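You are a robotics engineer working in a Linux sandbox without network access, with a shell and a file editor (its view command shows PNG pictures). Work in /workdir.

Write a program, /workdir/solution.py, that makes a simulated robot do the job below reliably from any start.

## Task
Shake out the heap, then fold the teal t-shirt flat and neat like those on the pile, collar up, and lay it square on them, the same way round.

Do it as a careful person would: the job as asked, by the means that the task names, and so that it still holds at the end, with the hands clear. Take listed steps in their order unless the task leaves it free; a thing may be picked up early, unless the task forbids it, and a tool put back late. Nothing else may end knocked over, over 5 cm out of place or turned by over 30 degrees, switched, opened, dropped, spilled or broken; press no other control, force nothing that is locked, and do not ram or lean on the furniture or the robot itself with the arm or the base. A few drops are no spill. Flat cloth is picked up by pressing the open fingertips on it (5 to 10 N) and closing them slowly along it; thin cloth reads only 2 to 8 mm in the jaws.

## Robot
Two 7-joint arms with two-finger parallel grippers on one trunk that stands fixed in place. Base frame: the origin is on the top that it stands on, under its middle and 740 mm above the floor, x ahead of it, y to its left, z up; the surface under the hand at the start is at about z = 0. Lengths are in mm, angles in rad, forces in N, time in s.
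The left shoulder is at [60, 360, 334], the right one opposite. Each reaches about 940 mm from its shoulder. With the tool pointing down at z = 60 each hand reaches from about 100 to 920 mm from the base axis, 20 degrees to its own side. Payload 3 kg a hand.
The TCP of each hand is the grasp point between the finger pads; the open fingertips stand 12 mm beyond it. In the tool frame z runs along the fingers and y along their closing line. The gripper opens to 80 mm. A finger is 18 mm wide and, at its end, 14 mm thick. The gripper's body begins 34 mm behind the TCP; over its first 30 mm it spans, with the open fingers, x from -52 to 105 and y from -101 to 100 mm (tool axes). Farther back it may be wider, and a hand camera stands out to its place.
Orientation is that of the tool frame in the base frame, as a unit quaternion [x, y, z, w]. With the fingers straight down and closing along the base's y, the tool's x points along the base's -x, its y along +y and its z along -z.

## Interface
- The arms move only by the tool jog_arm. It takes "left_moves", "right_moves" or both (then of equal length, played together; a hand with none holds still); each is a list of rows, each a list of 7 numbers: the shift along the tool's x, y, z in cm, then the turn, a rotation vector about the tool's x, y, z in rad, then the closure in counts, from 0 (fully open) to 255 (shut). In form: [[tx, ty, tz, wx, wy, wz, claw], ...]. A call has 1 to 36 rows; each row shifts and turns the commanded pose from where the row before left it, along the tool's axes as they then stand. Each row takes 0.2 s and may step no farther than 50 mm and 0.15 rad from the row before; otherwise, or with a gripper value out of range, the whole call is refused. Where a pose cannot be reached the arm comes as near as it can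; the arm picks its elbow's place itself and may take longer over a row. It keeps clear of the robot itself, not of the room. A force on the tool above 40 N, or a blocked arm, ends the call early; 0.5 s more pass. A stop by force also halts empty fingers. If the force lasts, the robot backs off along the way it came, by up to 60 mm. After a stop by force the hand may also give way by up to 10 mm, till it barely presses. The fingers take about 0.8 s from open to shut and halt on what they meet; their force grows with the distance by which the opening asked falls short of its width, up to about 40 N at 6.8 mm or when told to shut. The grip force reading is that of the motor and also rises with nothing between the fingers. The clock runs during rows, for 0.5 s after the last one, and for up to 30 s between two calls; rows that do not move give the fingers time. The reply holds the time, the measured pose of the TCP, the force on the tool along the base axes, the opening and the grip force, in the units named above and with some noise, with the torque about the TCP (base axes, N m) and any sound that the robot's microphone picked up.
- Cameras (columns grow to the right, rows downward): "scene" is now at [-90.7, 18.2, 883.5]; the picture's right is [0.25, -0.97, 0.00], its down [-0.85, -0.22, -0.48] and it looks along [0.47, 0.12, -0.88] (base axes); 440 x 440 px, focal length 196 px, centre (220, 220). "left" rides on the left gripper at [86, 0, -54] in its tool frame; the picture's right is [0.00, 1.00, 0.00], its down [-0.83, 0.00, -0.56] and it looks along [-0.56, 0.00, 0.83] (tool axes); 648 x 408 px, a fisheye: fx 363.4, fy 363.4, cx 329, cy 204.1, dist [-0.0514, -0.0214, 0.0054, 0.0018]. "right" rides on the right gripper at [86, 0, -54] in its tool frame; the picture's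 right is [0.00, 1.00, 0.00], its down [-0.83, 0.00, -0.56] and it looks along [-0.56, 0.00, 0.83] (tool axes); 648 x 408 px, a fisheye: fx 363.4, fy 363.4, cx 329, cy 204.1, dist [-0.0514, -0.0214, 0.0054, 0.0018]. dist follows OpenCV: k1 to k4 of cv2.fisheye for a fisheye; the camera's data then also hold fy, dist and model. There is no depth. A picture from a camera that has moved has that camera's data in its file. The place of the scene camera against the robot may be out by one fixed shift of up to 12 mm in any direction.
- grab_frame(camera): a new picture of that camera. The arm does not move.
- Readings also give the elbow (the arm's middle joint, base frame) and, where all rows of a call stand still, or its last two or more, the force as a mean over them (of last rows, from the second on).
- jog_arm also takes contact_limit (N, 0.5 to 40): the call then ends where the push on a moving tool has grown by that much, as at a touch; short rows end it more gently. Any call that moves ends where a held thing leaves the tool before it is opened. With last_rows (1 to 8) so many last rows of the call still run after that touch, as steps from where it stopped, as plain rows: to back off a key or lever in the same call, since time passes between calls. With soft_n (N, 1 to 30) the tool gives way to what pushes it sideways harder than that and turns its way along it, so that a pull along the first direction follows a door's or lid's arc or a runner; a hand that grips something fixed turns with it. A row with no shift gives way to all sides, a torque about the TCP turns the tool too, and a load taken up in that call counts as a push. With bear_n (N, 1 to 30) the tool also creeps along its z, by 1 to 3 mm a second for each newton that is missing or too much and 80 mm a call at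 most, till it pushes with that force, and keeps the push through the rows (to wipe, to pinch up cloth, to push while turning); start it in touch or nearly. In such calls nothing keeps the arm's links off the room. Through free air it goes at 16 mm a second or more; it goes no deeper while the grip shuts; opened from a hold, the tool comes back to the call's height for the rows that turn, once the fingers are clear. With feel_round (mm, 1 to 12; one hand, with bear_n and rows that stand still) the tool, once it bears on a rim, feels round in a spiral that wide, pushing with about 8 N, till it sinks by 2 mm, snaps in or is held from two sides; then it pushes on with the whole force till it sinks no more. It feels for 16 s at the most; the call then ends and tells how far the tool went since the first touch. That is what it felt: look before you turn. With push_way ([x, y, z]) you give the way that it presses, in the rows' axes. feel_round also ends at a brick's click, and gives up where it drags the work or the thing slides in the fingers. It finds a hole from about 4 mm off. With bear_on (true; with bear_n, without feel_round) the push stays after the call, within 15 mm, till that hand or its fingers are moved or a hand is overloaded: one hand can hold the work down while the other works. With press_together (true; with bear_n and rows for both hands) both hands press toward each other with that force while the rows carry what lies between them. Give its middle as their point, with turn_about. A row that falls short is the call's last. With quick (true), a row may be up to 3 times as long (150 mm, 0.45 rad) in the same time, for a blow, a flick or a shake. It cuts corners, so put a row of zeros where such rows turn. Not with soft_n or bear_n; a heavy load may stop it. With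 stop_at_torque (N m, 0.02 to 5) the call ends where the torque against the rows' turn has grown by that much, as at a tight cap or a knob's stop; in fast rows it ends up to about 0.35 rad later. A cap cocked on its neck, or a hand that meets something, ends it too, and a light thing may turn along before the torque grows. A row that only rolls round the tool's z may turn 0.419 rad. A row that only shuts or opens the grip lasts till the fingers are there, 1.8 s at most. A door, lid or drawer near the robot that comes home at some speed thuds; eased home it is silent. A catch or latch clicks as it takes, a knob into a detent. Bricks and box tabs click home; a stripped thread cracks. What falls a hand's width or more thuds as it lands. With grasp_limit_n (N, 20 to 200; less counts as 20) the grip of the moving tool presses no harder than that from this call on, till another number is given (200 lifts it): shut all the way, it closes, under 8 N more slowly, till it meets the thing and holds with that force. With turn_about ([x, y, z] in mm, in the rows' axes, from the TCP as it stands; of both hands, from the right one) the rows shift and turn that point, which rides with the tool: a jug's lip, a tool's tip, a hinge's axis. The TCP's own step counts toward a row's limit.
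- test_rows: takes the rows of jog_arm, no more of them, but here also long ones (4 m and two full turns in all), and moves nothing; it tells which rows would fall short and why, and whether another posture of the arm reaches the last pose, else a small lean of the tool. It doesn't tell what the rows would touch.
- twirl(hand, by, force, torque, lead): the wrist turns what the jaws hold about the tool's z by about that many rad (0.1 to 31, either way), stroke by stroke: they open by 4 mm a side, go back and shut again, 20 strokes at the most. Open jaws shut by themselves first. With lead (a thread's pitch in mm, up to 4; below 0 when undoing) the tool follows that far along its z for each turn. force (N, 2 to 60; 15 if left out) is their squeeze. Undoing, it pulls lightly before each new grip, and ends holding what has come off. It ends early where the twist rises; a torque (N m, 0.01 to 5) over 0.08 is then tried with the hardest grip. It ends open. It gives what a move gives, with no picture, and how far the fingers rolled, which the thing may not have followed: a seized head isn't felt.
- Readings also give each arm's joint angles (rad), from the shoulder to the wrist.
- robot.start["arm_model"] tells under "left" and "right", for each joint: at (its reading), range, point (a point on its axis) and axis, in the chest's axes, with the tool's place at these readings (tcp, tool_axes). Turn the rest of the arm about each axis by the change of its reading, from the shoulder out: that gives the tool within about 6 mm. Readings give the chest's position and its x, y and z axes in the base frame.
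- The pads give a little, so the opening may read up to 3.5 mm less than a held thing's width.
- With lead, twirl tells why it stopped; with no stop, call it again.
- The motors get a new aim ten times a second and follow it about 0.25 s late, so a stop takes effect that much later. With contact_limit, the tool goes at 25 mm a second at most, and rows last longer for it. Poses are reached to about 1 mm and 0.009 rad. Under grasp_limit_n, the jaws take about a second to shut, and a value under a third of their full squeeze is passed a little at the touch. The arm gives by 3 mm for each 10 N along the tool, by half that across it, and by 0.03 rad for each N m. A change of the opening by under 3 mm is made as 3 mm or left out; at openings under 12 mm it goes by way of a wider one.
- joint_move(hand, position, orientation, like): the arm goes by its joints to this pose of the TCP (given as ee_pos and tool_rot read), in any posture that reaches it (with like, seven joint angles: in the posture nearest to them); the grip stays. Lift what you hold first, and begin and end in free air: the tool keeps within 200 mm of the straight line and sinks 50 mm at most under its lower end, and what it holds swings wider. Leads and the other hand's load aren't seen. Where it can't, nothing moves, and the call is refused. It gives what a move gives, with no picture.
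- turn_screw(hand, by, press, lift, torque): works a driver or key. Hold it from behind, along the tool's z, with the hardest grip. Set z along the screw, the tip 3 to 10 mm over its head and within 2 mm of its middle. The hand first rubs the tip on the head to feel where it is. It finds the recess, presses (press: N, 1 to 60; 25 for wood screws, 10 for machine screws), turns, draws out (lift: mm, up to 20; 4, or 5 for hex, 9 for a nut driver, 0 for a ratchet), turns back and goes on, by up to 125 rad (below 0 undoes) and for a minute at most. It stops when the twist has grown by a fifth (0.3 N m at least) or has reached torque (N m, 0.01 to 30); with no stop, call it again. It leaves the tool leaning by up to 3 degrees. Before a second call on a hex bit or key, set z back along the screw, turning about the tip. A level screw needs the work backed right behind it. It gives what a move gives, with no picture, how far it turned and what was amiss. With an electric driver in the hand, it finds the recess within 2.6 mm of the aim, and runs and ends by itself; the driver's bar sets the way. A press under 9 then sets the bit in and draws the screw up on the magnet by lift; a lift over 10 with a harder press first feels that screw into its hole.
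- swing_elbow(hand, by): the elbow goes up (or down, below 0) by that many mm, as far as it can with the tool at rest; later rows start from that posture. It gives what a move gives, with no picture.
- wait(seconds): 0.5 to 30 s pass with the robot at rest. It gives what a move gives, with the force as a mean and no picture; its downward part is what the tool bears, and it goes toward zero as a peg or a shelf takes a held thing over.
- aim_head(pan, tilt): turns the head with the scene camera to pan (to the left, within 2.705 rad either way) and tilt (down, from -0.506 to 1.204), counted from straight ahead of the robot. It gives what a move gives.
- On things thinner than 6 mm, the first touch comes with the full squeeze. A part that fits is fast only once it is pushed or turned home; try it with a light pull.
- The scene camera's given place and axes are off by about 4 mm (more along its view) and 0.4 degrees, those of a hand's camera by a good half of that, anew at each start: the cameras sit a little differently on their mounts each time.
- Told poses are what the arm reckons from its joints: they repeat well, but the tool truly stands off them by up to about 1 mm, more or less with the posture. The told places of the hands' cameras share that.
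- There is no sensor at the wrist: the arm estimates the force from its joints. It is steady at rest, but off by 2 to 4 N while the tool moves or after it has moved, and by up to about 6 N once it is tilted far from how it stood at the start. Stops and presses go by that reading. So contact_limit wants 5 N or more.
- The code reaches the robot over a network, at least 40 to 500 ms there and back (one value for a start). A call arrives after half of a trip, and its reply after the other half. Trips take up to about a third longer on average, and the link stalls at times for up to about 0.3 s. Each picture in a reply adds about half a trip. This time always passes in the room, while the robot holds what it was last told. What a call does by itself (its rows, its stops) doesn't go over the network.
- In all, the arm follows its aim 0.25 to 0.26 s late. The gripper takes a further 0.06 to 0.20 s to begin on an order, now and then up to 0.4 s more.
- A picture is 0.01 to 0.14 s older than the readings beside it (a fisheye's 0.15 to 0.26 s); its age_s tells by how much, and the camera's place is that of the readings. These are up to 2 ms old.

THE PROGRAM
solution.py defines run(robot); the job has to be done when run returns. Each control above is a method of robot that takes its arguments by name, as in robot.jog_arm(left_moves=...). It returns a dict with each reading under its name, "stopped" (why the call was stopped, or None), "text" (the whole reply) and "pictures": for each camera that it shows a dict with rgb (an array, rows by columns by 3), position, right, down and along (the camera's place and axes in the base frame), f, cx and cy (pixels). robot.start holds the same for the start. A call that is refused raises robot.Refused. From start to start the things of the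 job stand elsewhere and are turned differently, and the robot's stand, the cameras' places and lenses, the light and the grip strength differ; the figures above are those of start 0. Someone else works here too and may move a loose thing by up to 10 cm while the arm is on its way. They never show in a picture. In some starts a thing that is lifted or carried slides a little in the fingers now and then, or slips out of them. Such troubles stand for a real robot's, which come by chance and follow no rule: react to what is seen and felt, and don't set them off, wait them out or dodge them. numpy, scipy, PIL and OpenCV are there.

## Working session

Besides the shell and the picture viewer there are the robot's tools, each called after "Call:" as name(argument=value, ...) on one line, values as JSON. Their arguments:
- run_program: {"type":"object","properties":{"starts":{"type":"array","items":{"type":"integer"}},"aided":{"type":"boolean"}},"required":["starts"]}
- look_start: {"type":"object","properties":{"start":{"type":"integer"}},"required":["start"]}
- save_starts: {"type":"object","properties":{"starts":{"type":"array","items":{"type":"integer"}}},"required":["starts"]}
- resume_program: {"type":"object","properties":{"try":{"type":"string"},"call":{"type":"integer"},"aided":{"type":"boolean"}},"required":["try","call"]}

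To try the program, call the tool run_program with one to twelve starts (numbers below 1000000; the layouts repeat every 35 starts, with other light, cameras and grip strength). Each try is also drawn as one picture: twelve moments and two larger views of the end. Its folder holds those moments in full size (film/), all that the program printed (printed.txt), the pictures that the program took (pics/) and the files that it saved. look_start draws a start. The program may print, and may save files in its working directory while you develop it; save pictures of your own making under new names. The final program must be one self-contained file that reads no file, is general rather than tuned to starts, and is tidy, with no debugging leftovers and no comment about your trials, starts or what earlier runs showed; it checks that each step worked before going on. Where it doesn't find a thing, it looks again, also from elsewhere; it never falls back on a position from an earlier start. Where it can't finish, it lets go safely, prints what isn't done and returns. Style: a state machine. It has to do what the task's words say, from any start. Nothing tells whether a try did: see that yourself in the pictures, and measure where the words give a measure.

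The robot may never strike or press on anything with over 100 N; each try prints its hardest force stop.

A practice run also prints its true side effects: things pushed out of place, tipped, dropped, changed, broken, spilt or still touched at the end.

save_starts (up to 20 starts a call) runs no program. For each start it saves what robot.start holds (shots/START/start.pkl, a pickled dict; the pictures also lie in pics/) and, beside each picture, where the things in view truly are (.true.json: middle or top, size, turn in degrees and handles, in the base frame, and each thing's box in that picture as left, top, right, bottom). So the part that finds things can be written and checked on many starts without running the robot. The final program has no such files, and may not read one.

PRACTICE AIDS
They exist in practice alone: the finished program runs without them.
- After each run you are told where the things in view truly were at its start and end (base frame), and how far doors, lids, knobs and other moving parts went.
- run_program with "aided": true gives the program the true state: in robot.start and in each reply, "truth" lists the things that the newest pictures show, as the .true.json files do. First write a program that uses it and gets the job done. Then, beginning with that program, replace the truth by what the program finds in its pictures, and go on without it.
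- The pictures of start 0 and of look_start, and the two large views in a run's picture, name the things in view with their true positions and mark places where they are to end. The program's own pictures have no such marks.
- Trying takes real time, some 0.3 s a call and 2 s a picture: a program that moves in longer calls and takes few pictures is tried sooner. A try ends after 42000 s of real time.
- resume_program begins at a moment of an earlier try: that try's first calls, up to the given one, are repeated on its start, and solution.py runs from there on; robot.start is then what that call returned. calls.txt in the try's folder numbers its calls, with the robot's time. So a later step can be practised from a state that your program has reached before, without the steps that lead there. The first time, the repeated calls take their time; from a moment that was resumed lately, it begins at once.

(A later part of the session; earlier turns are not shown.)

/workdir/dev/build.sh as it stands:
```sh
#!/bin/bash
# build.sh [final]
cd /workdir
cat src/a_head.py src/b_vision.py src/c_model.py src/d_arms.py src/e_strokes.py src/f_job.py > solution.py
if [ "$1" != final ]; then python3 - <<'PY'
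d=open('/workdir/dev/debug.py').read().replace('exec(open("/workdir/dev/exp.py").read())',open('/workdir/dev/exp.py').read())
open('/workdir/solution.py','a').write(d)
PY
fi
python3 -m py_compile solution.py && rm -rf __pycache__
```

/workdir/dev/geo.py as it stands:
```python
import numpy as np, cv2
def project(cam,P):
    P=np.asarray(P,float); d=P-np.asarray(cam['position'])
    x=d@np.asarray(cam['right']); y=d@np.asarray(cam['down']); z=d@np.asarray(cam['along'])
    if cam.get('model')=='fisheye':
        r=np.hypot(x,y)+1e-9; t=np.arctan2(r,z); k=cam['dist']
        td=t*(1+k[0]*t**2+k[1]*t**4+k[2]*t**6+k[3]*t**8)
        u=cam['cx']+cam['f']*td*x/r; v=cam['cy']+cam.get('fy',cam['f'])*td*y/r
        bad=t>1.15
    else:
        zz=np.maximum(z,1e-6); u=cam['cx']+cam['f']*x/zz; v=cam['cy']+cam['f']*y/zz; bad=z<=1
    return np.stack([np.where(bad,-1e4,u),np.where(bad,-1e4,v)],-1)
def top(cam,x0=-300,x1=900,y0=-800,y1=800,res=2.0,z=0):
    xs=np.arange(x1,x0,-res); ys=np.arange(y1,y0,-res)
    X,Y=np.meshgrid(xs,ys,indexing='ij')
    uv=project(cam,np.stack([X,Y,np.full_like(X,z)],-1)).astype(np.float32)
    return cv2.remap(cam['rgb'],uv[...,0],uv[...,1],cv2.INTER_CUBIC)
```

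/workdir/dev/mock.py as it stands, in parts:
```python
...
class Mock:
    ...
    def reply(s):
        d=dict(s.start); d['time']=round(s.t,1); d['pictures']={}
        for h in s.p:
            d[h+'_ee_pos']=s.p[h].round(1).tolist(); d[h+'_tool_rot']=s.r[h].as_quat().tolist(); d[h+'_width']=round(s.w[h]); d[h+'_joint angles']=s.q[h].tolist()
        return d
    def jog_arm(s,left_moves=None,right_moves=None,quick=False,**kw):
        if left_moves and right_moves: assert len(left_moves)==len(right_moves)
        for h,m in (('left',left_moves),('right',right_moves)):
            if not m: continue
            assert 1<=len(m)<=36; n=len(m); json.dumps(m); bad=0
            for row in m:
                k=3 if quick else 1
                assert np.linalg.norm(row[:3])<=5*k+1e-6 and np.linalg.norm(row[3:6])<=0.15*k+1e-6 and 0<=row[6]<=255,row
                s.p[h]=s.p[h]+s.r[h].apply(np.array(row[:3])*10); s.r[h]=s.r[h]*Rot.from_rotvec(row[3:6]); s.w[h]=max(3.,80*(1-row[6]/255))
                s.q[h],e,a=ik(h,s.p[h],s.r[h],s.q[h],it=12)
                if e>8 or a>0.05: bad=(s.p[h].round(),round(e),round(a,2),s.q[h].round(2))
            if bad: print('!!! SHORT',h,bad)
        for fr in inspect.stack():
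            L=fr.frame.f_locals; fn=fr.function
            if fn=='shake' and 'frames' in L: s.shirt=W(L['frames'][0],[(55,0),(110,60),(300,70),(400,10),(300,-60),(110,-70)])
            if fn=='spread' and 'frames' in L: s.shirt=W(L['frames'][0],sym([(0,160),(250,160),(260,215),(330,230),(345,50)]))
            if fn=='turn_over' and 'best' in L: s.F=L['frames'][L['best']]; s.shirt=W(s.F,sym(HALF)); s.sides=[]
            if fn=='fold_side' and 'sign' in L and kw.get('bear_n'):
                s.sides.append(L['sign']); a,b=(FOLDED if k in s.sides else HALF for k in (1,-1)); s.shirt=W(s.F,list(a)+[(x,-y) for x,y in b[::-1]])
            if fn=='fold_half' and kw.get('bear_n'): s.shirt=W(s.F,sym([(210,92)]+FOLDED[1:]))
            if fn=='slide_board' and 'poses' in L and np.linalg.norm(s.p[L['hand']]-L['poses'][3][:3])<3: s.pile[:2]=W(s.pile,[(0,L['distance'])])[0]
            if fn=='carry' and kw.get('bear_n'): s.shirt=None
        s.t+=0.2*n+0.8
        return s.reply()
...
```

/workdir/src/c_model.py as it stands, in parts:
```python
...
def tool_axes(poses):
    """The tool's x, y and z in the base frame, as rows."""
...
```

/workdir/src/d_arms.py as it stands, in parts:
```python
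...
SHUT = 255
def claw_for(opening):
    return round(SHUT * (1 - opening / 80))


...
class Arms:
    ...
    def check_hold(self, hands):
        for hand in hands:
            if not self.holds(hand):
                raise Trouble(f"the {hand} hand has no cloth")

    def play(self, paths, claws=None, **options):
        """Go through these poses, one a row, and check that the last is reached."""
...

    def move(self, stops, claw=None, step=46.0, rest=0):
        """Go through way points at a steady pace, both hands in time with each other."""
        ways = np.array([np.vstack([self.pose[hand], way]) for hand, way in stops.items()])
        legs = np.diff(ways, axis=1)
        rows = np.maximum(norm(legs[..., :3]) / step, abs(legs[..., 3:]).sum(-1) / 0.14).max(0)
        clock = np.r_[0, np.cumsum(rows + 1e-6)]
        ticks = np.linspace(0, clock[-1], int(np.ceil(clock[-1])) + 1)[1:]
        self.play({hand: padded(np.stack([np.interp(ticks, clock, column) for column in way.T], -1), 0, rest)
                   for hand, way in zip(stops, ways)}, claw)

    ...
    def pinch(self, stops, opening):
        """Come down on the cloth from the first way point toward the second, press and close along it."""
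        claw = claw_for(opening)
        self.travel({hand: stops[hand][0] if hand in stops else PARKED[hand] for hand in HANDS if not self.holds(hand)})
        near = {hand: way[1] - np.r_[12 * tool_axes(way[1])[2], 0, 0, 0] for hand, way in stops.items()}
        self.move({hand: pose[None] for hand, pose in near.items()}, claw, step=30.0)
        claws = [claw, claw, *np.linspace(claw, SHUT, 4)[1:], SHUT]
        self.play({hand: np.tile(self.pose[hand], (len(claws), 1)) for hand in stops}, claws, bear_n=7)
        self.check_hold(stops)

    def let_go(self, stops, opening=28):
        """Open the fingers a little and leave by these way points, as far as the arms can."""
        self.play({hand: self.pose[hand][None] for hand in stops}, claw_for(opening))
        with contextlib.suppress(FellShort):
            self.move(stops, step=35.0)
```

Call:
run_program(starts=[0,3,4,5,7,9,10,12,14,15,16,17], aided=true)

```text
start 0: the program ran to its end; ended at 108 s after 37 calls; force stops 0; side effects: shirt is still touched; picture: runs/011_start0/film.png
truly, at the start (base frame, mm): teal t-shirt middle [414.0, 112.0, 32.0], its own corners (two of the hem, then the upper outer ends) [[488.0, 140.0, 1.0], [422.0, 111.0, 1.0], [337.0, 191.0, 1.0], [489.0, 55.0, 1.0]], the middle of its top edge [327.0, 108.0, 5.0], 21% lying open; folded teal t-shirt middle [520.0, 489.0, 40.0], turned 100.0 degrees; folded teal t-shirt middle [509.0, 477.0, 19.0], turned 98.0 degrees; shirt board middle [528.0, 486.0, 5.0], turned 99.0 degrees
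truly, at the end (base frame, mm): teal t-shirt middle [391.0, -117.0, 12.0], its own corners (two of the hem, then the upper outer ends) [[397.0, -52.0, 25.0], [369.0, 56.0, 1.0], [367.0, 72.0, 3.0], [402.0, -215.0, 35.0]], the middle of its top edge [468.0, -109.0, 17.0], 37% lying open; folded teal t-shirt middle [520.0, 489.0, 40.0], turned 100.0 degrees; folded teal t-shirt middle [509.0, 477.0, 19.0], turned 98.0 degrees; shirt board middle [528.0, 486.0, 5.0], turned 99.0 degrees
survey assess pick_up shake spread !the left hand has no cloth recover assess pick_up !the right hand has no cloth recover assess pick_up !the right hand has no cloth

start 3: the program ran to its end; ended at 191 s after 67 calls; force stops 0; side effects: shirt is still touched; picture: runs/011_start3/film.png
truly, at the start (base frame, mm): teal t-shirt middle [411.0, -26.0, 32.0], its own corners (two of the hem, then the upper outer ends) [[489.0, -45.0, 1.0], [417.0, -32.0, 1.0], [392.0, 83.0, 1.0], [442.0, -116.0, 1.0]], the middle of its top edge [338.0, 20.0, 5.0], 21% lying open; folded teal t-shirt middle [458.0, 379.0, 40.0], turned 83.0 degrees; folded teal t-shirt middle [448.0, 382.0, 19.0], turned 81.0 degrees; shirt board middle [465.0, 373.0, 5.0], turned 82.0 degrees
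truly, at the end (base frame, mm): teal t-shirt middle [352.0, 42.0, 11.0], its own corners (two of the hem, then the upper outer ends) [[399.0, 66.0, 20.0], [491.0, 141.0, 2.0], [350.0, 243.0, 11.0], [288.0, -126.0, 39.0]], the middle of its top edge [414.0, 29.0, 21.0], 38% lying open; folded teal t-shirt middle [458.0, 379.0, 40.0], turned 83.0 degrees; folded teal t-shirt middle [448.0, 382.0, 19.0], turned 81.0 degrees; shirt board middle [465.0, 373.0, 5.0], turned 82.0 degrees
survey assess pick_up shake spread !the left hand has no cloth recover assess pick_up shake spread !the left hand has no cloth recover assess pick_up shake spread assess pick_up !the right hand has no cloth

start 4: the program ran to its end; ended at 347 s after 115 calls; force stops 0; side effects: shirt is still touched; picture: runs/011_start4/film.png
truly, at the start (base frame, mm): teal t-shirt middle [438.0, -189.0, 32.0], its own corners (two of the hem, then the upper outer ends) [[516.0, -173.0, 1.0], [445.0, -191.0, 1.0], [376.0, -98.0, 1.0], [503.0, -257.0, 1.0]], the middle of its top edge [352.0, -177.0, 5.0], 21% lying open; folded teal t-shirt middle [512.0, 204.0, 40.0], turned 110.0 degrees; folded teal t-shirt middle [504.0, 194.0, 19.0], turned 107.0 degrees; shirt board middle [520.0, 202.0, 5.0], turned 108.0 degrees
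truly, at the end (base frame, mm): teal t-shirt middle [458.0, -161.0, 17.0], its own corners (two of the hem, then the upper outer ends) [[369.0, -74.0, 8.0], [402.0, -12.0, 3.0], [517.0, 15.0, 1.0], [404.0, -381.0, 2.0]], the middle of its top edge [409.0, -188.0, 17.0], 34% lying open
survey assess pick_up shake !the right hand has no cloth recover assess pick_up shake spread assess pick_up shake spread assess pick_up shake spread assess pick_up shake spread assess pick_up shake spread !the left hand has no cloth recover assess pick_up !the right hand has no cloth

start 5: the program ran to its end; ended at 94 s after 30 calls; force stops 0; side effects: shirt is still touched; picture: runs/011_start5/film.png
truly, at the start (base frame, mm): teal t-shirt middle [373.0, 26.0, 32.0], its own corners (two of the hem, then the upper outer ends) [[449.0, 3.0, 1.0], [378.0, 20.0, 1.0], [360.0, 136.0, 1.0], [398.0, -65.0, 1.0]], the middle of its top edge [302.0, 76.0, 5.0], 21% lying open; folded teal t-shirt middle [435.0, 383.0, 40.0], turned 103.0 degrees; folded teal t-shirt middle [424.0, 371.0, 19.0], turned 100.0 degrees; shirt board middle [442.0, 380.0, 5.0], turned 102.0 degrees
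truly, at the end (base frame, mm): teal t-shirt middle [374.0, 29.0, 23.0], its own corners (two of the hem, then the upper outer ends) [[449.0, 5.0, 1.0], [378.0, 26.0, 1.0], [358.0, 138.0, 1.0], [396.0, -51.0, 1.0]], the middle of its top edge [300.0, 82.0, 5.0], 20% lying open; folded teal t-shirt middle [424.0, 371.0, 19.0], turned 100.0 degrees; shirt board middle [442.0, 380.0, 5.0], turned 102.0 degrees; folded teal t-shirt middle [435.0, 383.0, 40.0], turned 103.0 degrees
survey assess pick_up !the right hand has no cloth recover assess pick_up !the right hand has no cloth recover assess pick_up !the right hand has no cloth

start 7: the program ran to its end; ended at 156 s after 62 calls; force stops 0; side effects: shirt is still touched; picture: runs/011_start7/film.png
truly, at the start (base frame, mm): teal t-shirt middle [463.0, 22.0, 32.0], its own corners (two of the hem, then the upper outer ends) [[540.0, 39.0, 1.0], [470.0, 20.0, 1.0], [398.0, 112.0, 1.0], [529.0, -45.0, 1.0]], the middle of its top edge [376.0, 31.0, 5.0], 20% lying open; folded teal t-shirt middle [508.0, 458.0, 40.0], turned 75.0 degrees; folded teal t-shirt middle [498.0, 458.0, 19.0], turned 72.0 degrees; shirt board middle [513.0, 452.0, 5.0], turned 74.0 degrees
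truly, at the end (base frame, mm): teal t-shirt middle [472.0, 25.0, 5.0], its own corners (two of the hem, then the upper outer ends) [[267.0, -118.0, 12.0], [257.0, 131.0, 11.0], [565.0, 249.0, 9.0], [600.0, -207.0, 1.0]], the middle of its top edge [665.0, 47.0, 5.0], 94% lying open; folded teal t-shirt middle [508.0, 458.0, 40.0], turned 75.0 degrees; folded teal t-shirt middle [498.0, 458.0, 19.0], turned 72.0 degrees; shirt board middle [513.0, 452.0, 5.0], turned 74.0 degrees
survey assess pick_up shake spread assess turn_over assess pick_up !the right hand has no cloth recover assess pick_up !the right hand has no cloth recover assess pick_up !the right hand has no cloth

start 9: the program ran to its end; ended at 156 s after 55 calls; force stops 0; side effects: shirt is still touched; picture: runs/011_start9/film.png
truly, at the start (base frame, mm): teal t-shirt middle [397.0, -38.0, 32.0], its own corners (two of the hem, then the upper outer ends) [[476.0, -31.0, 1.0], [404.0, -42.0, 1.0], [344.0, 58.0, 1.0], [455.0, -113.0, 1.0]], the middle of its top edge [313.0, -19.0, 5.0], 20% lying open; folded teal t-shirt middle [448.0, 287.0, 40.0], turned 80.0 degrees; folded teal t-shirt middle [438.0, 289.0, 19.0], turned 78.0 degrees; shirt board middle [454.0, 281.0, 5.0], turned 79.0 degrees
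truly, at the end (base frame, mm): teal t-shirt middle [282.0, -3.0, 32.0], its own corners (two of the hem, then the upper outer ends) [[353.0, 20.0, 22.0], [472.0, 46.0, 2.0], [455.0, 80.0, 20.0], [154.0, -4.0, 104.0]], the middle of its top edge [287.0, -74.0, 18.0], 36% lying open; shirt board middle [454.0, 281.0, 5.0], turned 79.0 degrees; folded teal t-shirt middle [438.0, 289.0, 19.0], turned 78.0 degrees; folded teal t-shirt middle [448.0, 287.0, 40.0], turned 80.0 degrees
survey assess pick_up shake spread !the left hand has no cloth recover assess pick_up shake spread !the left hand has no cloth recover assess pick_up shake spread !the left hand has no cloth

start 10: the program ran to its end; ended at 154 s after 49 calls; force stops 0; side effects: shirt is still touched; picture: runs/011_start10/film.png
truly, at the start (base frame, mm): teal t-shirt middle [391.0, -49.0, 32.0], its own corners (two of the hem, then the upper outer ends) [[469.0, -35.0, 1.0], [398.0, -51.0, 1.0], [330.0, 43.0, 1.0], [455.0, -118.0, 1.0]], the middle of its top edge [305.0, -36.0, 5.0], 20% lying open; folded teal t-shirt middle [448.0, 275.0, 40.0], turned 83.0 degrees; folded teal t-shirt middle [438.0, 279.0, 19.0], turned 80.0 degrees; shirt board middle [454.0, 270.0, 5.0], turned 81.0 degrees
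truly, at the end (base frame, mm): teal t-shirt middle [378.0, -111.0, 7.0], its own corners (two of the hem, then the upper outer ends) [[532.0, -277.0, 2.0], [586.0, -3.0, 5.0], [325.0, 123.0, 15.0], [287.0, -182.0, 24.0]], the middle of its top edge [384.0, -68.0, 6.0], 64% lying open; shirt board middle [454.0, 270.0, 5.0], turned 81.0 degrees; folded teal t-shirt middle [438.0, 279.0, 19.0], turned 80.0 degrees; folded teal t-shirt middle [448.0, 275.0, 40.0], turned 83.0 degrees
survey assess pick_up shake spread assess turn_over !the left hand has no cloth recover assess turn_over !the left hand has no cloth recover assess turn_over !the left hand has no cloth

start 12: the program ran to its end; ended at 251 s after 92 calls; force stops 0; side effects: shirt is still touched; picture: runs/011_start12/film.png
truly, at the start (base frame, mm): teal t-shirt middle [419.0, 102.0, 32.0], its own corners (two of the hem, then the upper outer ends) [[498.0, 103.0, 1.0], [425.0, 98.0, 1.0], [373.0, 202.0, 1.0], [471.0, 23.0, 1.0]], the middle of its top edge [336.0, 128.0, 5.0], 21% lying open; folded teal t-shirt middle [418.0, 462.0, 40.0], turned 113.0 degrees; folded teal t-shirt middle [410.0, 455.0, 19.0], turned 111.0 degrees; shirt board middle [426.0, 461.0, 5.0], turned 112.0 degrees
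truly, at the end (base frame, mm): teal t-shirt middle [370.0, -68.0, 6.0], its own corners (two of the hem, then the upper outer ends) [[526.0, 85.0, 1.0], [549.0, -200.0, 1.0], [300.0, -302.0, 8.0], [344.0, 155.0, 15.0]], the middle of its top edge [418.0, -95.0, 13.0], 66% lying open; folded teal t-shirt middle [410.0, 455.0, 19.0], turned 111.0 degrees; shirt board middle [426.0, 461.0, 5.0], turned 112.0 degrees; folded teal t-shirt middle [418.0, 462.0, 40.0], turned 113.0 degrees
survey assess pick_up !the right hand has no cloth recover assess pick_up shake spread !the left hand has no cloth recover assess pick_up shake spread assess pick_up shake spread assess pick_up shake spread assess turn_over !the right hand has no cloth

start 14: the program ran to its end; ended at 127 s after 41 calls; force stops 0; side effects: none; picture: runs/011_start14/film.png
truly, at the start (base frame, mm): teal t-shirt middle [539.0, 118.0, 32.0], its own corners (two of the hem, then the upper outer ends) [[613.0, 90.0, 1.0], [543.0, 112.0, 1.0], [533.0, 228.0, 1.0], [557.0, 25.0, 1.0]], the middle of its top edge [471.0, 172.0, 5.0], 20% lying open; folded teal t-shirt middle [527.0, 481.0, 40.0], turned 90.0 degrees; folded teal t-shirt middle [517.0, 477.0, 19.0], turned 88.0 degrees; shirt board middle [534.0, 476.0, 5.0], turned 89.0 degrees
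truly, at the end (base frame, mm): teal t-shirt middle [399.0, -118.0, 16.0], its own corners (two of the hem, then the upper outer ends) [[422.0, -49.0, 47.0], [365.0, 64.0, 2.0], [410.0, 83.0, 1.0], [419.0, -214.0, 41.0]], the middle of its top edge [491.0, -115.0, 2.0], 37% lying open; folded teal t-shirt middle [527.0, 481.0, 40.0], turned 90.0 degrees; folded teal t-shirt middle [517.0, 477.0, 19.0], turned 88.0 degrees; shirt board middle [534.0, 476.0, 5.0], turned 89.0 degrees
survey assess pick_up shake spread !the left hand has no cloth recover assess pick_up !the right hand has no cloth recover assess pick_up shake !the right hand has no cloth

start 15: the program ran to its end; ended at 201 s after 65 calls; force stops 0; side effects: shirt is still touched; picture: runs/011_start15/film.png
truly, at the start (base frame, mm): teal t-shirt middle [405.0, 55.0, 32.0], its own corners (two of the hem, then the upper outer ends) [[476.0, 91.0, 1.0], [413.0, 55.0, 1.0], [320.0, 126.0, 1.0], [486.0, 7.0, 1.0]], the middle of its top edge [319.0, 42.0, 5.0], 20% lying open; folded teal t-shirt middle [428.0, 483.0, 40.0], turned 101.0 degrees; folded teal t-shirt middle [417.0, 471.0, 19.0], turned 99.0 degrees; shirt board middle [436.0, 479.0, 5.0], turned 100.0 degrees
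truly, at the end (base frame, mm): teal t-shirt middle [359.0, 59.0, 8.0], its own corners (two of the hem, then the upper outer ends) [[452.0, -176.0, 1.0], [588.0, 98.0, 3.0], [397.0, 286.0, 17.0], [218.0, -38.0, 26.0]], the middle of its top edge [364.0, 80.0, 6.0], 67% lying open; shirt board middle [436.0, 479.0, 5.0], turned 100.0 degrees; folded teal t-shirt middle [417.0, 471.0, 19.0], turned 99.0 degrees; folded teal t-shirt middle [428.0, 483.0, 40.0], turned 101.0 degrees
survey assess pick_up shake spread !the left hand has no cloth recover assess pick_up shake spread !the left hand has no cloth recover assess pick_up shake spread assess turn_over !the right hand has no cloth

start 16: the program ran to its end; ended at 341 s after 98 calls; force stops 0; side effects: shirt is still touched; picture: runs/011_start16/film.png
truly, at the start (base frame, mm): teal t-shirt middle [454.0, -10.0, 32.0], its own corners (two of the hem, then the upper outer ends) [[533.0, -20.0, 1.0], [460.0, -14.0, 1.0], [424.0, 97.0, 1.0], [494.0, -95.0, 1.0]], the middle of its top edge [376.0, 28.0, 5.0], 21% lying open; folded teal t-shirt middle [501.0, 433.0, 40.0], turned 86.0 degrees; folded teal t-shirt middle [491.0, 433.0, 19.0], turned 84.0 degrees; shirt board middle [508.0, 427.0, 5.0], turned 85.0 degrees
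truly, at the end (base frame, mm): teal t-shirt middle [622.0, -203.0, 112.0], its own corners (two of the hem, then the upper outer ends) [[495.0, -97.0, 2.0], [593.0, -209.0, 35.0], [652.0, -219.0, 370.0], [538.0, -232.0, 1.0]], the middle of its top edge [614.0, -316.0, 143.0], 23% lying open
survey assess pick_up shake spread !the left hand has no cloth recover assess pick_up shake spread assess pick_up shake spread !the left hand has no cloth recover assess pick_up shake spread assess pick_up shake spread !the left hand has no cloth

start 17: the program ran to its end; ended at 385 s after 131 calls; force stops 0; side effects: none; picture: runs/011_start17/film.png
truly, at the start (base frame, mm): teal t-shirt middle [504.0, 124.0, 32.0], its own corners (two of the hem, then the upper outer ends) [[582.0, 140.0, 1.0], [511.0, 122.0, 1.0], [442.0, 215.0, 1.0], [569.0, 56.0, 1.0]], the middle of its top edge [418.0, 135.0, 5.0], 21% lying open; folded teal t-shirt middle [547.0, 508.0, 40.0], turned 94.0 degrees; folded teal t-shirt middle [535.0, 501.0, 19.0], turned 91.0 degrees; shirt board middle [554.0, 503.0, 5.0], turned 92.0 degrees
truly, at the end (base frame, mm): teal t-shirt middle [404.0, 72.0, 16.0], its own corners (two of the hem, then the upper outer ends) [[362.0, -144.0, 18.0], [439.0, 10.0, 13.0], [515.0, 157.0, 3.0], [483.0, 49.0, 5.0]], the middle of its top edge [444.0, 193.0, 4.0], 37% lying open
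survey assess pick_up shake !stopped in row 17 (right hand): the held recover assess pick_up shake spread !stopped in row 17 (right hand): the held recover shake spread assess pick_up shake spread assess pick_up shake spread assess pick_up shake spread assess pick_up shake spread assess
```

```bash
cd /workdir && sed -n 1,45p runs/011_start5/log.txt | cut -c1-260; grep -B4 TROUBLE runs/011_start10/log.txt | cut -c1-300 | head -30; grep -B6 TROUBLE runs/011_start17/log.txt | cut -c1-400
```

```text
{'carry_inset': 18, 'carry_gap': 60, 'carry_drag': 15, 'carry_side': 20, 'carry_end': 26, 'hem_step': 46.0, 'hem_inset': 14, 'hem_gap': 36, 'hem_roll': 0.0, 'sleeve': 'middle'}
STATE survey call 0 t 0.0 real 0
   1 jog 9 real 2 t 3.3  ('l', [340, 540, 379], 80.0, [-1, 0, -1], 'q', [-0.3, -0.7, -0.3, 2.6, -0.2, 1.3, -0.1]) ('r', [341, -540, 380], 80.0, [1, -1, 1], 'q', [-0.2, -0.7, -0.3, 2.6, -0.2, 1.3, -0.1]) 
   2 aim_head {'pan': 0.0, 'tilt': 0.95}
   3 grab_frame {'camera': 'scene'}
   4 jog 6 real 2 t 8.5  ('l', [520, 403, 365], 80.0, [-2, 0, -1], 'q', [0.0, 0.0, -0.1, 1.9, -0.0, 1.7, -0.1]) ('r', [340, -540, 380], 80.0, [0, 0, 1], 'q', [-0.2, -0.8, -0.3, 2.6, -0.2, 1.3, -0.1]) 
   5 grab_frame {'camera': 'left'} {'corners': [[450.0, -56.0, 4.0], [369.0, 153.0, 8.0], [295.0, 102.0, 2.0], [406.0, -91.0, 3.0]], 'top_z': 111.0, 'own_corners': [[449.0, 3.0, 1.0], [378.0, 20.0, 1.0], [360.0, 136.0, 1.0], [398.0, -65.0, 1.0]]}
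   search [240.   -20.     0.05] 30.2 cpu 11.1
   pile [434.99 379.7    0.23] frame None creases {} None
STATE assess call 5 t 8.5 real 57
   6 jog 9 real 9 t 23.8  ('l', [466, 36, 513], 80.0, [-1, 0, -1], 'q', [0.4, 0.2, 0.2, 1.4, 0.2, 2.0, 0.6]) ('r', [340, -540, 379], 80.0, [0, 0, 1], 'q', [-0.2, -0.8, -0.3, 2.6, -0.2, 1.3, -0.1]) 
   7 grab_frame {'camera': 'left'} {'corners': [[450.0, -56.0, 4.0], [369.0, 153.0, 8.0], [295.0, 102.0, 2.0], [406.0, -91.0, 3.0]], 'top_z': 111.0, 'own_corners': [[449.0, 3.0, 1.0], [378.0, 20.0, 1.0], [360.0, 136.0, 1.0], [398.0, -65.0, 1.0]]}
   pile [434.99 379.7    0.23] frame None creases {} None
STATE pick_up call 7 t 23.8 real 67
   hold [38.95] {'right': array([400.41, -68.3 ,  16.  ,   0.16,   0.  ,  -0.  ])}
   8 jog 14 real 3 t 29.1  ('l', [340, 540, 380], 80.0, [0, 0, 0], 'q', [-0.2, -0.8, -0.3, 2.6, -0.2, 1.3, -0.0]) ('r', [399, -69, 171], 80.0, [0, 0, 0], 'q', [0.4, -0.0, 0.4, 2.6, 0.0, 0.6, 0.5]) 
   9 jog 5 real 13 t 31.0  ('r', [400, -68, 28], 40.0, [0, 1, 2], 'q', [0.5, 0.4, 0.2, 2.5, -0.3, 0.2, 0.8]) 
   10 jog 6 real 76 t 34.9  ('r', [400, -68, 18], 0.0, [-1, 0, 6], 'q', [0.5, 0.4, 0.2, 2.5, -0.3, 0.2, 0.8]) 
TROUBLE the right hand has no cloth
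   pile [434.99 379.7    0.23] frame None creases {} None
STATE recover call 10 t 34.9 real 160
   11 jog 1 real 67 t 38.1  ('l', [340, 539, 380], 40.0, [1, 0, 0], 'q', [-0.2, -0.8, -0.3, 2.6, -0.2, 1.3, -0.0]) ('r', [400, -68, 19], 39.8, [0, 0, 3], 'q', [0.5, 0.4, 0.2, 2.5, -0.3, 0.2, 0.8]) 
   12 jog 5 real 34 t 40.0  ('l', [340, 540, 380], 40.0, [0, 0, 0], 'q', [-0.2, -0.8, -0.3, 2.6, -0.2, 1.3, -0.0]) ('r', [400, -69, 168], 40.0, [0, 0, 0], 'q', [0.3, -0.0, 0.4, 2.6, 0.0, 0.6, 0.5]) 
   13 joint_move {'hand': 'left', 'position': [340.0, 540.0, 380.0], 'like': [-0.5713374798336268, 0.0, 0.0, 2.0, 0.0, 1.5, -0.2713374798336268], 'orientation': [-0.14943813247359922, 0.9887710779360424, 0.0, 0.0]}
   14 joint_move {'hand': 'right', 'position': [340.0, -540.0, 380.0], 'like': [-0.5713374798336268, 0.0, 0.0, 2.0, 0.0, 1.5, -0.2713374798336268], 'orientation': [0.14943813247359922, 0.9887710779360424, 0.0, -0.0]}
   pile [434.99 379.7    0.23] frame None creases {} None
STATE assess call 14 t 44.6 real 268
   15 jog 13 real 2 t 48.2  ('l', [451, 28, 513], 80.0, [-2, 1, 0], 'q', [-0.0, 0.2, 0.7, 1.4, 0.2, 2.0, 0.7]) ('r', [341, -539, 380], 80.0, [0, 0, 1], 'q', [-0.6, -0.7, 0.0, 2.6, 0.0, 1.3, -0.3]) 
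   16 joint_move {'hand': 'left', 'position': [451.2, 28.4, 512.6], 'like': [0.7031271735830983, 0.0, 0.0, 2.0, 0.0, 1.5, 0.7031271735830983], 'orientation': [0.0, 0.9747941070689433, 0.0, -0.22310636213174548]}
   17 grab_frame {'camera': 'left'} {'corners': [[469.0, -10.0, 1.0], [369.0, 154.0, 6.0], [294.0, 105.0, 2.0], [322.0, -46.0, 3.0]], 'top_z': 88.0, 'own_corners': [[449.0, 5.0, 1.0], [377.0, 25.0, 1.0], [360.0, 136.0, 1.0], [396.0, -51.0, 1.0]]}
   pile [434.99 379.7    0.23] frame None creases {} None
STATE pick_up call 17 t 50.3 real 274
   hold [38.51] {'right': array([358.19, 129.16,  16.  ,   3.02,   0.  ,  -0.  ])}
   18 jog 24 real 4 t 56.7  ('l', [338, 539, 380], 80.0, [0, -1, 0], 'q', [-0.1, -0.8, -0.4, 2.6, -0.3, 1.3, -0.0]) ('r', [356, 129, 168], 80.0, [-1, 0, 0], 'q', [0.5, 0.3, 0.6, 2.1, -0.3, 0.7, -1.8]) 
   19 jog 5 real 10 t 58.6  ('r', [359, 129, 28], 40.0, [0, 0, 2], 'q', [0.6, 0.7, 0.4, 2.1, -0.5, 0.5, -1.7]) 
   20 jog 6 real 170 t 66.5  ('r', [359, 129, 16], 0.0, [0, -1, 7], 'q', [0.6, 0.7, 0.4, 2.1, -0.5, 0.5, -1.6]) 
TROUBLE the right hand has no cloth
   pile [434.99 379.7    0.23] frame None creases {} None
STATE recover call 20 t 66.5 real 458
   21 jog 1 real 50 t 69.0  ('l', [339, 539, 380], 40.0, [0, -1, 0], 'q', [-0.1, -0.8, -0.4, 2.6, -0.3, 1.3, -0.0]) ('r', [359, 129, 18], 39.9, [1, 0, 1], 'q', [0.6, 0.7, 0.4, 2.1, -0.5, 0.5, -1.6]) 
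   22 jog 5 real 31 t 70.9  ('l', [339, 539, 380], 40.0, [0, -1, -1], 'q', [-0.1, -0.8, -0.4, 2.6, -0.3, 1.3, -0.0]) ('r', [360, 128, 167], 40.0, [-1, 0, 1], 'q', [0.4, 0.4, 0.6, 2.1, -0.3, 0.7, -1.8]) 
   23 joint_move {'hand': 'left', 'position': [340.0, 540.0, 380.0], 'like': [-0.5713374798336268, 0.0, 0.0, 2.0, 0.0, 1.5, -0.2713374798336268], 'orientation': [-0.14943813247359922, 0.9887710779360424, 0.0, 0.0]}
   24 joint_move {'hand': 'right', 'position': [340.0, -540.0, 380.0], 'like': [-0.5713374798336268, 0.0, 0.0, 2.0, 0.0, 1.5, -0.2713374798336268], 'orientation': [0.14943813247359922, 0.9887710779360424, 0.0, -0.0]}
   pile [434.99 379.7    0.23] frame None creases {} None
STATE assess call 24 t 76.0 real 543
   chose [ 283.17 -260.96    0.49] 20.9 {'left': array([566.25, -10.67,  16.  ,  -0.94,   0.2 ,  -0.  ]), 'right': array([ 522.57, -289.01,   16.  ,   -0.16,   -0.17,   -0.  ])}
   27 jog 16 real 4 t 93.0  ('l', [568, -11, 109], 79.8, [1, 0, 2], 'q', [0.6, 0.6, 0.1, 1.7, -0.1, 1.0, -0.2]) ('r', [521, -289, 109], 80.1, [0, 0, 1], 'q', [0.2, 0.2, -0.0, 2.6, -0.2, 0.2, 0.5]) 
   28 jog 3 real 12 t 94.7  ('l', [568, -12, 28], 36.0, [0, 0, 1], 'q', [0.6, 0.8, 0.1, 1.7, -0.1, 0.9, -0.2]) ('r', [520, -288, 28], 36.0, [0, 3, -1], 'q', [0.2, 0.4, -0.1, 2.6, -0.2, -0.0, 0.5]) 
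   29 jog 6 real 55 t 98.3  ('l', [567, -11, 17], 0.0, [0, 0, 8], 'q', [0.6, 0.8, 0.0, 1.7, -0.1, 0.8, -0.2]) ('r', [524, -288, 16], 2.1, [0, 1, 7], 'q', [0.2, 0.5, -0.1, 2.5, -0.2, -0.0, 0.5]) 
TROUBLE the left hand has no cloth
--
   chose [240.   -40.    -0.13] 19.3 {'left': array([565.59, -12.14,  16.  ,  -0.91,  -0.17,  -0.  ]), 'right': array([ 527.11, -274.36,   16.  ,    0.66,    0.2 ,    0.  ])}
   37 jog 16 real 5 t 119.2  ('l', [565, -11, 109], 80.1, [0, 1, 1], 'q', [0.2, 0.5, 0.4, 2.0, -0.3, 0.5, -0.1]) ('r', [529, -274, 110], 80.1, [0, -1, 1], 'q', [0.2, 0.3, 0.0, 2.3, -0.2, 0.7, -0.3]) 
   38 jog 3 real 15 t 121.2  ('l', [564, -12, 27], 36.4, [0, 0, 1], 'q', [0.3, 0.7, 0.3, 2.0, -0.4, 0.3, -0.0]) ('r', [529, -272, 28], 36.0, [0, 0, -1], 'q', [0.2, 0.5, 0.0, 2.3, -0.2, 0.5, -0.3]) 
   39 jog 6 real 81 t 128.4  ('l', [566, -14, 16], 0.0, [1, 0, 8], 'q', [0.3, 0.8, 0.3, 2.0, -0.4, 0.3, 0.0]) ('r', [528, -275, 16], 2.8, [-1, 0, 7], 'q', [0.2, 0.5, 0.0, 2.3, -0.2, 0.5, -0.3]) 
TROUBLE the left hand has no cloth
--
   chose [232.07 -34.74  -0.15] 21.6 {'left': array([566.35, -12.82,  16.  ,  -0.93,  -0.17,  -0.  ]), 'right': array([ 522.43, -269.12,   16.  ,    0.64,    0.2 ,    0.  ])}
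   47 jog 16 real 4 t 149.3  ('l', [567, -11, 110], 80.1, [1, 2, 0], 'q', [0.2, 0.6, 0.4, 2.0, -0.3, 0.5, -0.1]) ('r', [523, -268, 110], 80.1, [0, 1, 0], 'q', [0.2, 0.3, 0.0, 2.4, -0.1, 0.7, -0.3]) 
   48 jog 3 real 12 t 151.3  ('l', [565, -13, 27], 36.0, [0, 1, 1], 'q', [0.3, 0.7, 0.3, 2.0, -0.4, 0.3, -0.0]) ('r', [524, -268, 27], 36.4, [0, 2, -1], 'q', [0.2, 0.5, 0.0, 2.3, -0.2, 0.5, -0.3]) 
   49 jog 6 real 32 t 154.1  ('l', [567, -15, 16], 0.0, [-2, 3, 7], 'q', [0.3, 0.8, 0.3, 2.0, -0.4, 0.3, -0.0]) ('r', [522, -269, 17], 2.4, [0, 0, 7], 'q', [0.2, 0.5, 0.0, 2.3, -0.2, 0.5, -0.3]) 
TROUBLE the left hand has no cloth
   pile [545.65 503.71   0.07] frame None creases {} None
STATE shake call 10 t 33.5 real 151
   search [407.   112.78  -1.57] 37.3 cpu 0.8
   hold [38.33] {'right': array([407.  , 112.78, 610.  ,   3.14,   0.  ,  -0.  ])}
   11 jog 1 real 38 t 35.2  ('l', [339, 540, 380], 80.2, [1, 0, 0], 'q', [-0.2, -0.8, -0.3, 2.6, -0.2, 1.3, -0.1]) 
   12 jog 23 real 127 t 39.1 stopped in row 17 (right hand): the held thing left the tool; the commanded pose is now the measured one ('r', [466, 90, 432], 0.0, [-1, 0, 0], 'q', [0.5, 0.1, 0.4, 1.6, -0.1, 1.4, -1.4]) 
TROUBLE stopped in row 17 (right hand): the held thing left the tool; the commanded pose is now the measured one
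--
   28 jog 25 real 77 t 86.0  ('l', [417, -136, 109], 80.2, [0, 1, -1], 'q', [-0.1, 0.9, 1.0, 1.9, -0.5, 0.8, -1.4]) 
   29 jog 3 real 23 t 87.5  ('l', [422, -134, 34], 39.9, [0, -1, 1], 'q', [0.0, 1.0, 0.9, 1.9, -0.6, 0.7, -1.4]) 
   30 jog 6 real 171 t 97.2  ('l', [417, -139, 17], 5.3, [1, -2, 6], 'q', [0.0, 1.1, 0.9, 1.9, -0.7, 0.7, -1.4]) 
   search [646.22  56.47   3.02] 22.9 cpu 0.9
   hold [25.68] {'left': array([542.2 ,  46.2 , 323.  ,  -2.59,  -0.35,   0.  ]), 'right': array([ 516.88, -232.77,  323.  ,   -0.03,   -0.35,    0.  ])}
   31 jog 18 real 59 t 102.1 stopped in row 17 (right hand): the held thing left the tool; the commanded pose is now the measured one ('l', [700, 272, 376], 1.9, [0, 0, -1], 'q', [-0.6, 0.8, 1.2, 1.2, -0.5, 1.8, -2.2]) ('r', [647, -164, 378], 0.0, [0, 1, 0], 'q', [-0.0, 0.0, 0.4, 2.0, -0.2, 0.8, 0.5]) 
TROUBLE stopped in row 17 (right hand): the held thing left the tool; the commanded pose is now the measured one
```

```bash
cd /workdir && sed -n 8,60p runs/009_start5/log.txt | cut -c1-220; cat runs/011_start5/calls.txt | cut -c1-250 | head -20
```

```text
   pile [434.79 379.32   0.23] [222. 183.] frame None creases {} 0
STATE assess call 5 t 8.4 real 38
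   6 jog 9 real 6 t 20.2  ('l', [466, 35, 513], 80.0, [-2, -1, -1]) ('r', [340, -540, 380], 80.0, [0, 0, 2]) 
   7 grab_frame {'camera': 'left'} {'centre': [373.0, 26.0, 32.0], 'corners': [[450.0, -56.0, 4.0], [369.0, 153.0, 8.0], [295.0, 102.0, 2.0], [406.0, -91.0, 3.0]], 'top_z': 111.0, 'own_corners': [[449.0, 3.0, 1.0], [378.
   pile [434.79 379.32   0.23] [222. 183.] frame None creases {} 0
STATE pick_up call 7 t 20.2 real 46
   hold [38.95] {'right': array([400.49, -68.34,  16.  ,   0.16,   0.  ,  -0.  ])}
   8 jog 14 real 3 t 25.4  ('l', [341, 539, 381], 80.0, [1, -1, 0]) ('r', [401, -70, 170], 80.0, [0, 0, 2]) 
   9 jog 6 real 20 t 27.5  ('r', [401, -68, 18], 39.9, [-1, 0, 5]) 
   10 jog 6 real 171 t 35.2  ('r', [401, -67, 18], 6.2, [0, 0, 7]) 
   11 grab_frame {'camera': 'scene'} {'centre': [374.0, 24.0, 26.0], 'corners': [[453.0, -67.0, 9.0], [369.0, 153.0, 8.0], [295.0, 102.0, 2.0], [368.0, -78.0, 7.0]], 'top_z': 87.0, 'own_corners': [[449.0, 3.0, 1.0], [378
   pile [434.79 379.32   0.23] [222. 183.] frame None creases {} 0
STATE shake call 11 t 35.2 real 248
   search [400.   140.    -1.57] 38.0 cpu 0.6
   hold [38.27] {'right': array([400.  , 140.  , 540.  ,   3.14,   0.  ,  -0.  ])}
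   12 jog 1 real 36 t 38.3  ('l', [338, 541, 380], 80.0, [1, 0, -1]) 
   13 jog 27 real 89 t 44.7  ('r', [399, 138, 538], 4.2, [0, 0, 0]) 
   14 jog 8 real 62 t 49.0  ('r', [400, 142, 540], 4.2, [1, -1, 1]) 
   15 grab_frame {'camera': 'scene'} {'centre': [394.0, 136.0, 324.0], 'corners': [[477.0, 133.0, 361.0], [342.0, 202.0, 233.0], [318.0, 124.0, 149.0], [456.0, 67.0, 194.0]], 'top_z': 537.0, 'own_corners': [[438.0, 179.0
   16 jog 13 real 75 t 53.2  ('r', [400, -260, 130], 4.2, [-1, 1, 1]) 
   pile [434.79 379.32   0.23] [222. 183.] frame None creases {} 0
STATE spread call 16 t 53.2 real 516
   17 jog 13 real 88 t 56.8  ('l', [479, 39, 344], 80.0, [-2, 0, -1]) 
   18 grab_frame {'camera': 'left'} {'centre': [387.0, -106.0, 36.0], 'corners': [[475.0, -226.0, 38.0], [385.0, 101.0, 8.0], [265.0, -3.0, 12.0], [363.0, -263.0, 124.0]], 'top_z': 129.0, 'own_corners': [[435.0, -30.0, 4
   hold [37.99] {'left': array([378.15,  82.  ,  16.  ,   0.01,   0.  ,   0.  ]), 'right': array([ 399.7, -260.4,  129.6,    0. ,    0. ,   -0. ])}
   19 jog 6 real 48 t 59.7  ('l', [379, 82, 111], 80.0, [0, 0, 0]) 
   20 jog 4 real 27 t 61.4  ('l', [379, 82, 17], 40.0, [-2, 0, 8]) 
   21 jog 6 real 66 t 64.5  ('l', [379, 81, 18], 4.2, [0, -2, 7]) 
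   22 grab_frame {'camera': 'scene'} {'centre': [388.0, -97.0, 37.0], 'corners': [[474.0, -221.0, 40.0], [397.0, 90.0, 11.0], [266.0, 7.0, 14.0], [363.0, -260.0, 124.0]], 'top_z': 129.0, 'own_corners': [[434.0, -23.0, 41
   search [464.26 -69.3    1.7 ] 34.8 cpu 1.1
   hold [36.81] {'left': array([535.56,  65.29, 323.  ,  -0.67,  -0.17,   0.  ]), 'right': array([ 313.58, -250.52,  323.  ,    2.47,    0.  ,    0.  ])}
   23 jog 17 real 107 t 70.5  ('l', [682, -68, 378], 3.8, [-10, -1, 0]) ('r', [252, -126, 381], 4.5, [9, 0, 1]) 
   24 grab_frame {'camera': 'scene'} {'centre': [434.0, -100.0, 289.0], 'corners': [[691.0, -90.0, 376.0], [681.0, -59.0, 364.0], [252.0, -82.0, 374.0], [272.0, -165.0, 369.0]], 'top_z': 383.0, 'own_corners': [[260.0, -8
   25 jog 11 real 54 t 74.8  ('l', [633, 267, 34], 3.6, [-6, -2, -1]) ('r', [216, 208, 33], 4.2, [6, 0, 1]) 
   26 jog 1 real 26 t 76.5  ('l', [634, 268, 33], 27.6, [1, -1, 0]) ('r', [216, 207, 32], 28.2, [0, 0, 1]) 
   27 jog 3 real 19 t 79.2  ('l', [628, 286, 111], 27.6, [1, 1, -2]) ('r', [208, 232, 112], 28.2, [0, 0, 1]) 
   pile [434.79 379.32   0.23] [222. 183.] frame None creases {} 0
STATE assess call 27 t 79.2 real 980
   28 jog 22 real 3 t 84.8  ('l', [520, 100, 514], 80.0, [0, 2, 0]) ('r', [342, -539, 380], 80.0, [0, 0, 1]) 
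   29 grab_frame {'camera': 'left'} {'centre': [427.0, 166.0, 7.0], 'corners': [[558.0, -23.0, 13.0], [661.0, 272.0, 10.0], [246.0, 269.0, 18.0], [237.0, 0.0, 2.0]], 'top_z': 37.0, 'own_corners': [[237.0, 0.0, 2.0], [558
   pile [434.79 379.32   0.23] [222. 183.] frame [398.4  -16.28   1.5 ] creases {} 0
STATE lay_flat call 29 t 84.8 real 984
   chose [ 608.72 -101.31    2.84] 36.9 {'left': array([540.66,  -7.81,  16.  ,  -3.22,   0.  ,  -0.  ]), 'right': array([254.58,  14.09,  16.  ,  -0.07,   0.  ,   0.  ])}
   30 jog 36 real 6 t 95.4  ('l', [538, 16, 201], 80.0, [-1, 0, 1]) ('r', [254, 14, 110], 80.0, [0, 1, 1]) 
   31 jog 6 real 2 t 97.7  ('l', [540, -9, 110], 80.0, [0, -1, -1]) ('r', [254, 14, 110], 80.0, [0, 1, 2]) 
   32 jog 4 real 5 t 99.8  ('l', [542, -7, 16], 36.4, [2, -1, 0]) ('r', [255, 14, 16], 35.8, [-1, 0, 1]) 
   33 jog 6 real 101 t 107.3  ('l', [542, -8, 14], 4.2, [0, 1, 9]) ('r', [255, 14, 14], 3.8, [-2, -1, 7]) 
   34 grab_frame {'camera': 'scene'} {'centre': [427.0, 154.0, 7.0], 'corners': [[564.0, -7.0, 6.0], [663.0, 263.0, 10.0], [242.0, 256.0, 19.0], [240.0, 14.0, 2.0]], 'top_z': 36.0, 'own_corners': [[240.0, 14.0, 2.0], [55
   35 jog 18 real 58 t 112.5  ('l', [221, 172, 476], 3.9, [0, -1, 0]) ('r', [134, -102, 478], 3.8, [0, 0, 1]) 
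   36 grab_frame {'camera': 'scene'} {'centre': [180.0, 44.0, 262.0], 'corners': [[248.0, 212.0, 135.0], [207.0, 232.0, 128.0], [112.0, -123.0, 142.0], [147.0, -153.0, 142.0]], 'top_z': 485.0, 'own_corners': [[131.0, -11
   37 jog 14 real 72 t 116.9  ('l', [637, 39, 22], 3.9, [-1, 0, 0]) ('r', [551, -234, 23], 3.8, [0, 0, 0]) 
   38 jog 1 real 26 t 118.5  ('l', [638, 39, 22], 27.9, [-1, 0, 0]) ('r', [551, -234, 22], 27.8, [0, 0, 0]) 
   39 jog 3 real 24 t 120.0  ('l', [657, 33, 110], 27.9, [1, -1, -1]) ('r', [570, -240, 110], 27.8, [1, 0, 0]) 
1 3.3 s jog_arm
2 4.9 s aim_head
3 5.3 s grab_frame
4 8.5 s jog_arm
5 8.9 s grab_frame
6 23.8 s jog_arm
7 24.2 s grab_frame
8 29.1 s jog_arm
9 31.0 s jog_arm
10 34.9 s jog_arm
11 38.1 s jog_arm
12 40.0 s jog_arm
13 41.8 s joint_move
14 44.6 s joint_move
15 48.2 s jog_arm
16 50.3 s joint_move
17 50.7 s grab_frame
18 56.7 s jog_arm
19 58.6 s jog_arm
20 66.5 s jog_arm
```

```bash
cd /workdir && python3 - <<'E'
p='src/d_arms.py'; s=open(p).read()
old=s[s.index("        near = {hand: way[1] - np.r_[12"):s.index("        self.check_hold(stops)\n\n    def let_go")]
new='''        near = {hand: way[1] - np.r_[9 * tool_axes(way[1])[2], 0, 0, 0] for hand, way in stops.items()}
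        self.move({hand: pose[None] for hand, pose in near.items()}, claw, step=30.0)
        for _ in range(3):
            self.stand(stops, [claw] * 5, bear_n=7)
            if all(self.reading[hand + "_force"][2] > 5 for hand in stops):
                break
        self.stand(stops, [*np.linspace(claw, SHUT, 4), SHUT], bear_n=7)
'''
s=s.replace(old,new)
s=s.replace('''    def move(self, stops,''','''    def stand(self, hands, claws, **options):
        self.play({hand: np.tile(self.pose[hand], (len(claws), 1)) for hand in hands}, claws, **options)

    def move(self, stops,''')
s=s.replace("self.play({hand: self.pose[hand][None] for hand in stops}, claw_for(opening))","self.stand(stops, [claw_for(opening)])")
open(p,'w').write(s)
p='dev/mock.py'; s=open(p).read()
s=s.replace("d[h+'_joint angles']=s.q[h].tolist()","d[h+'_joint angles']=s.q[h].tolist(); d[h+'_force']=[0,0,7]")
s=s.replace("if fn=='fold_side' and 'sign' in L and kw.get('bear_n'):","if fn=='fold_side' and 'sign' in L and kw.get('bear_n') and L['sign'] not in s.sides:")
open(p,'w').write(s)
E
dev/build.sh && python3 dev/mock.py 3
```

```text
3: survey assess pick_up shake spread assess turn_over assess fold_side check_sides fold_side check_sides fold_half check_packet carry check_pile
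```

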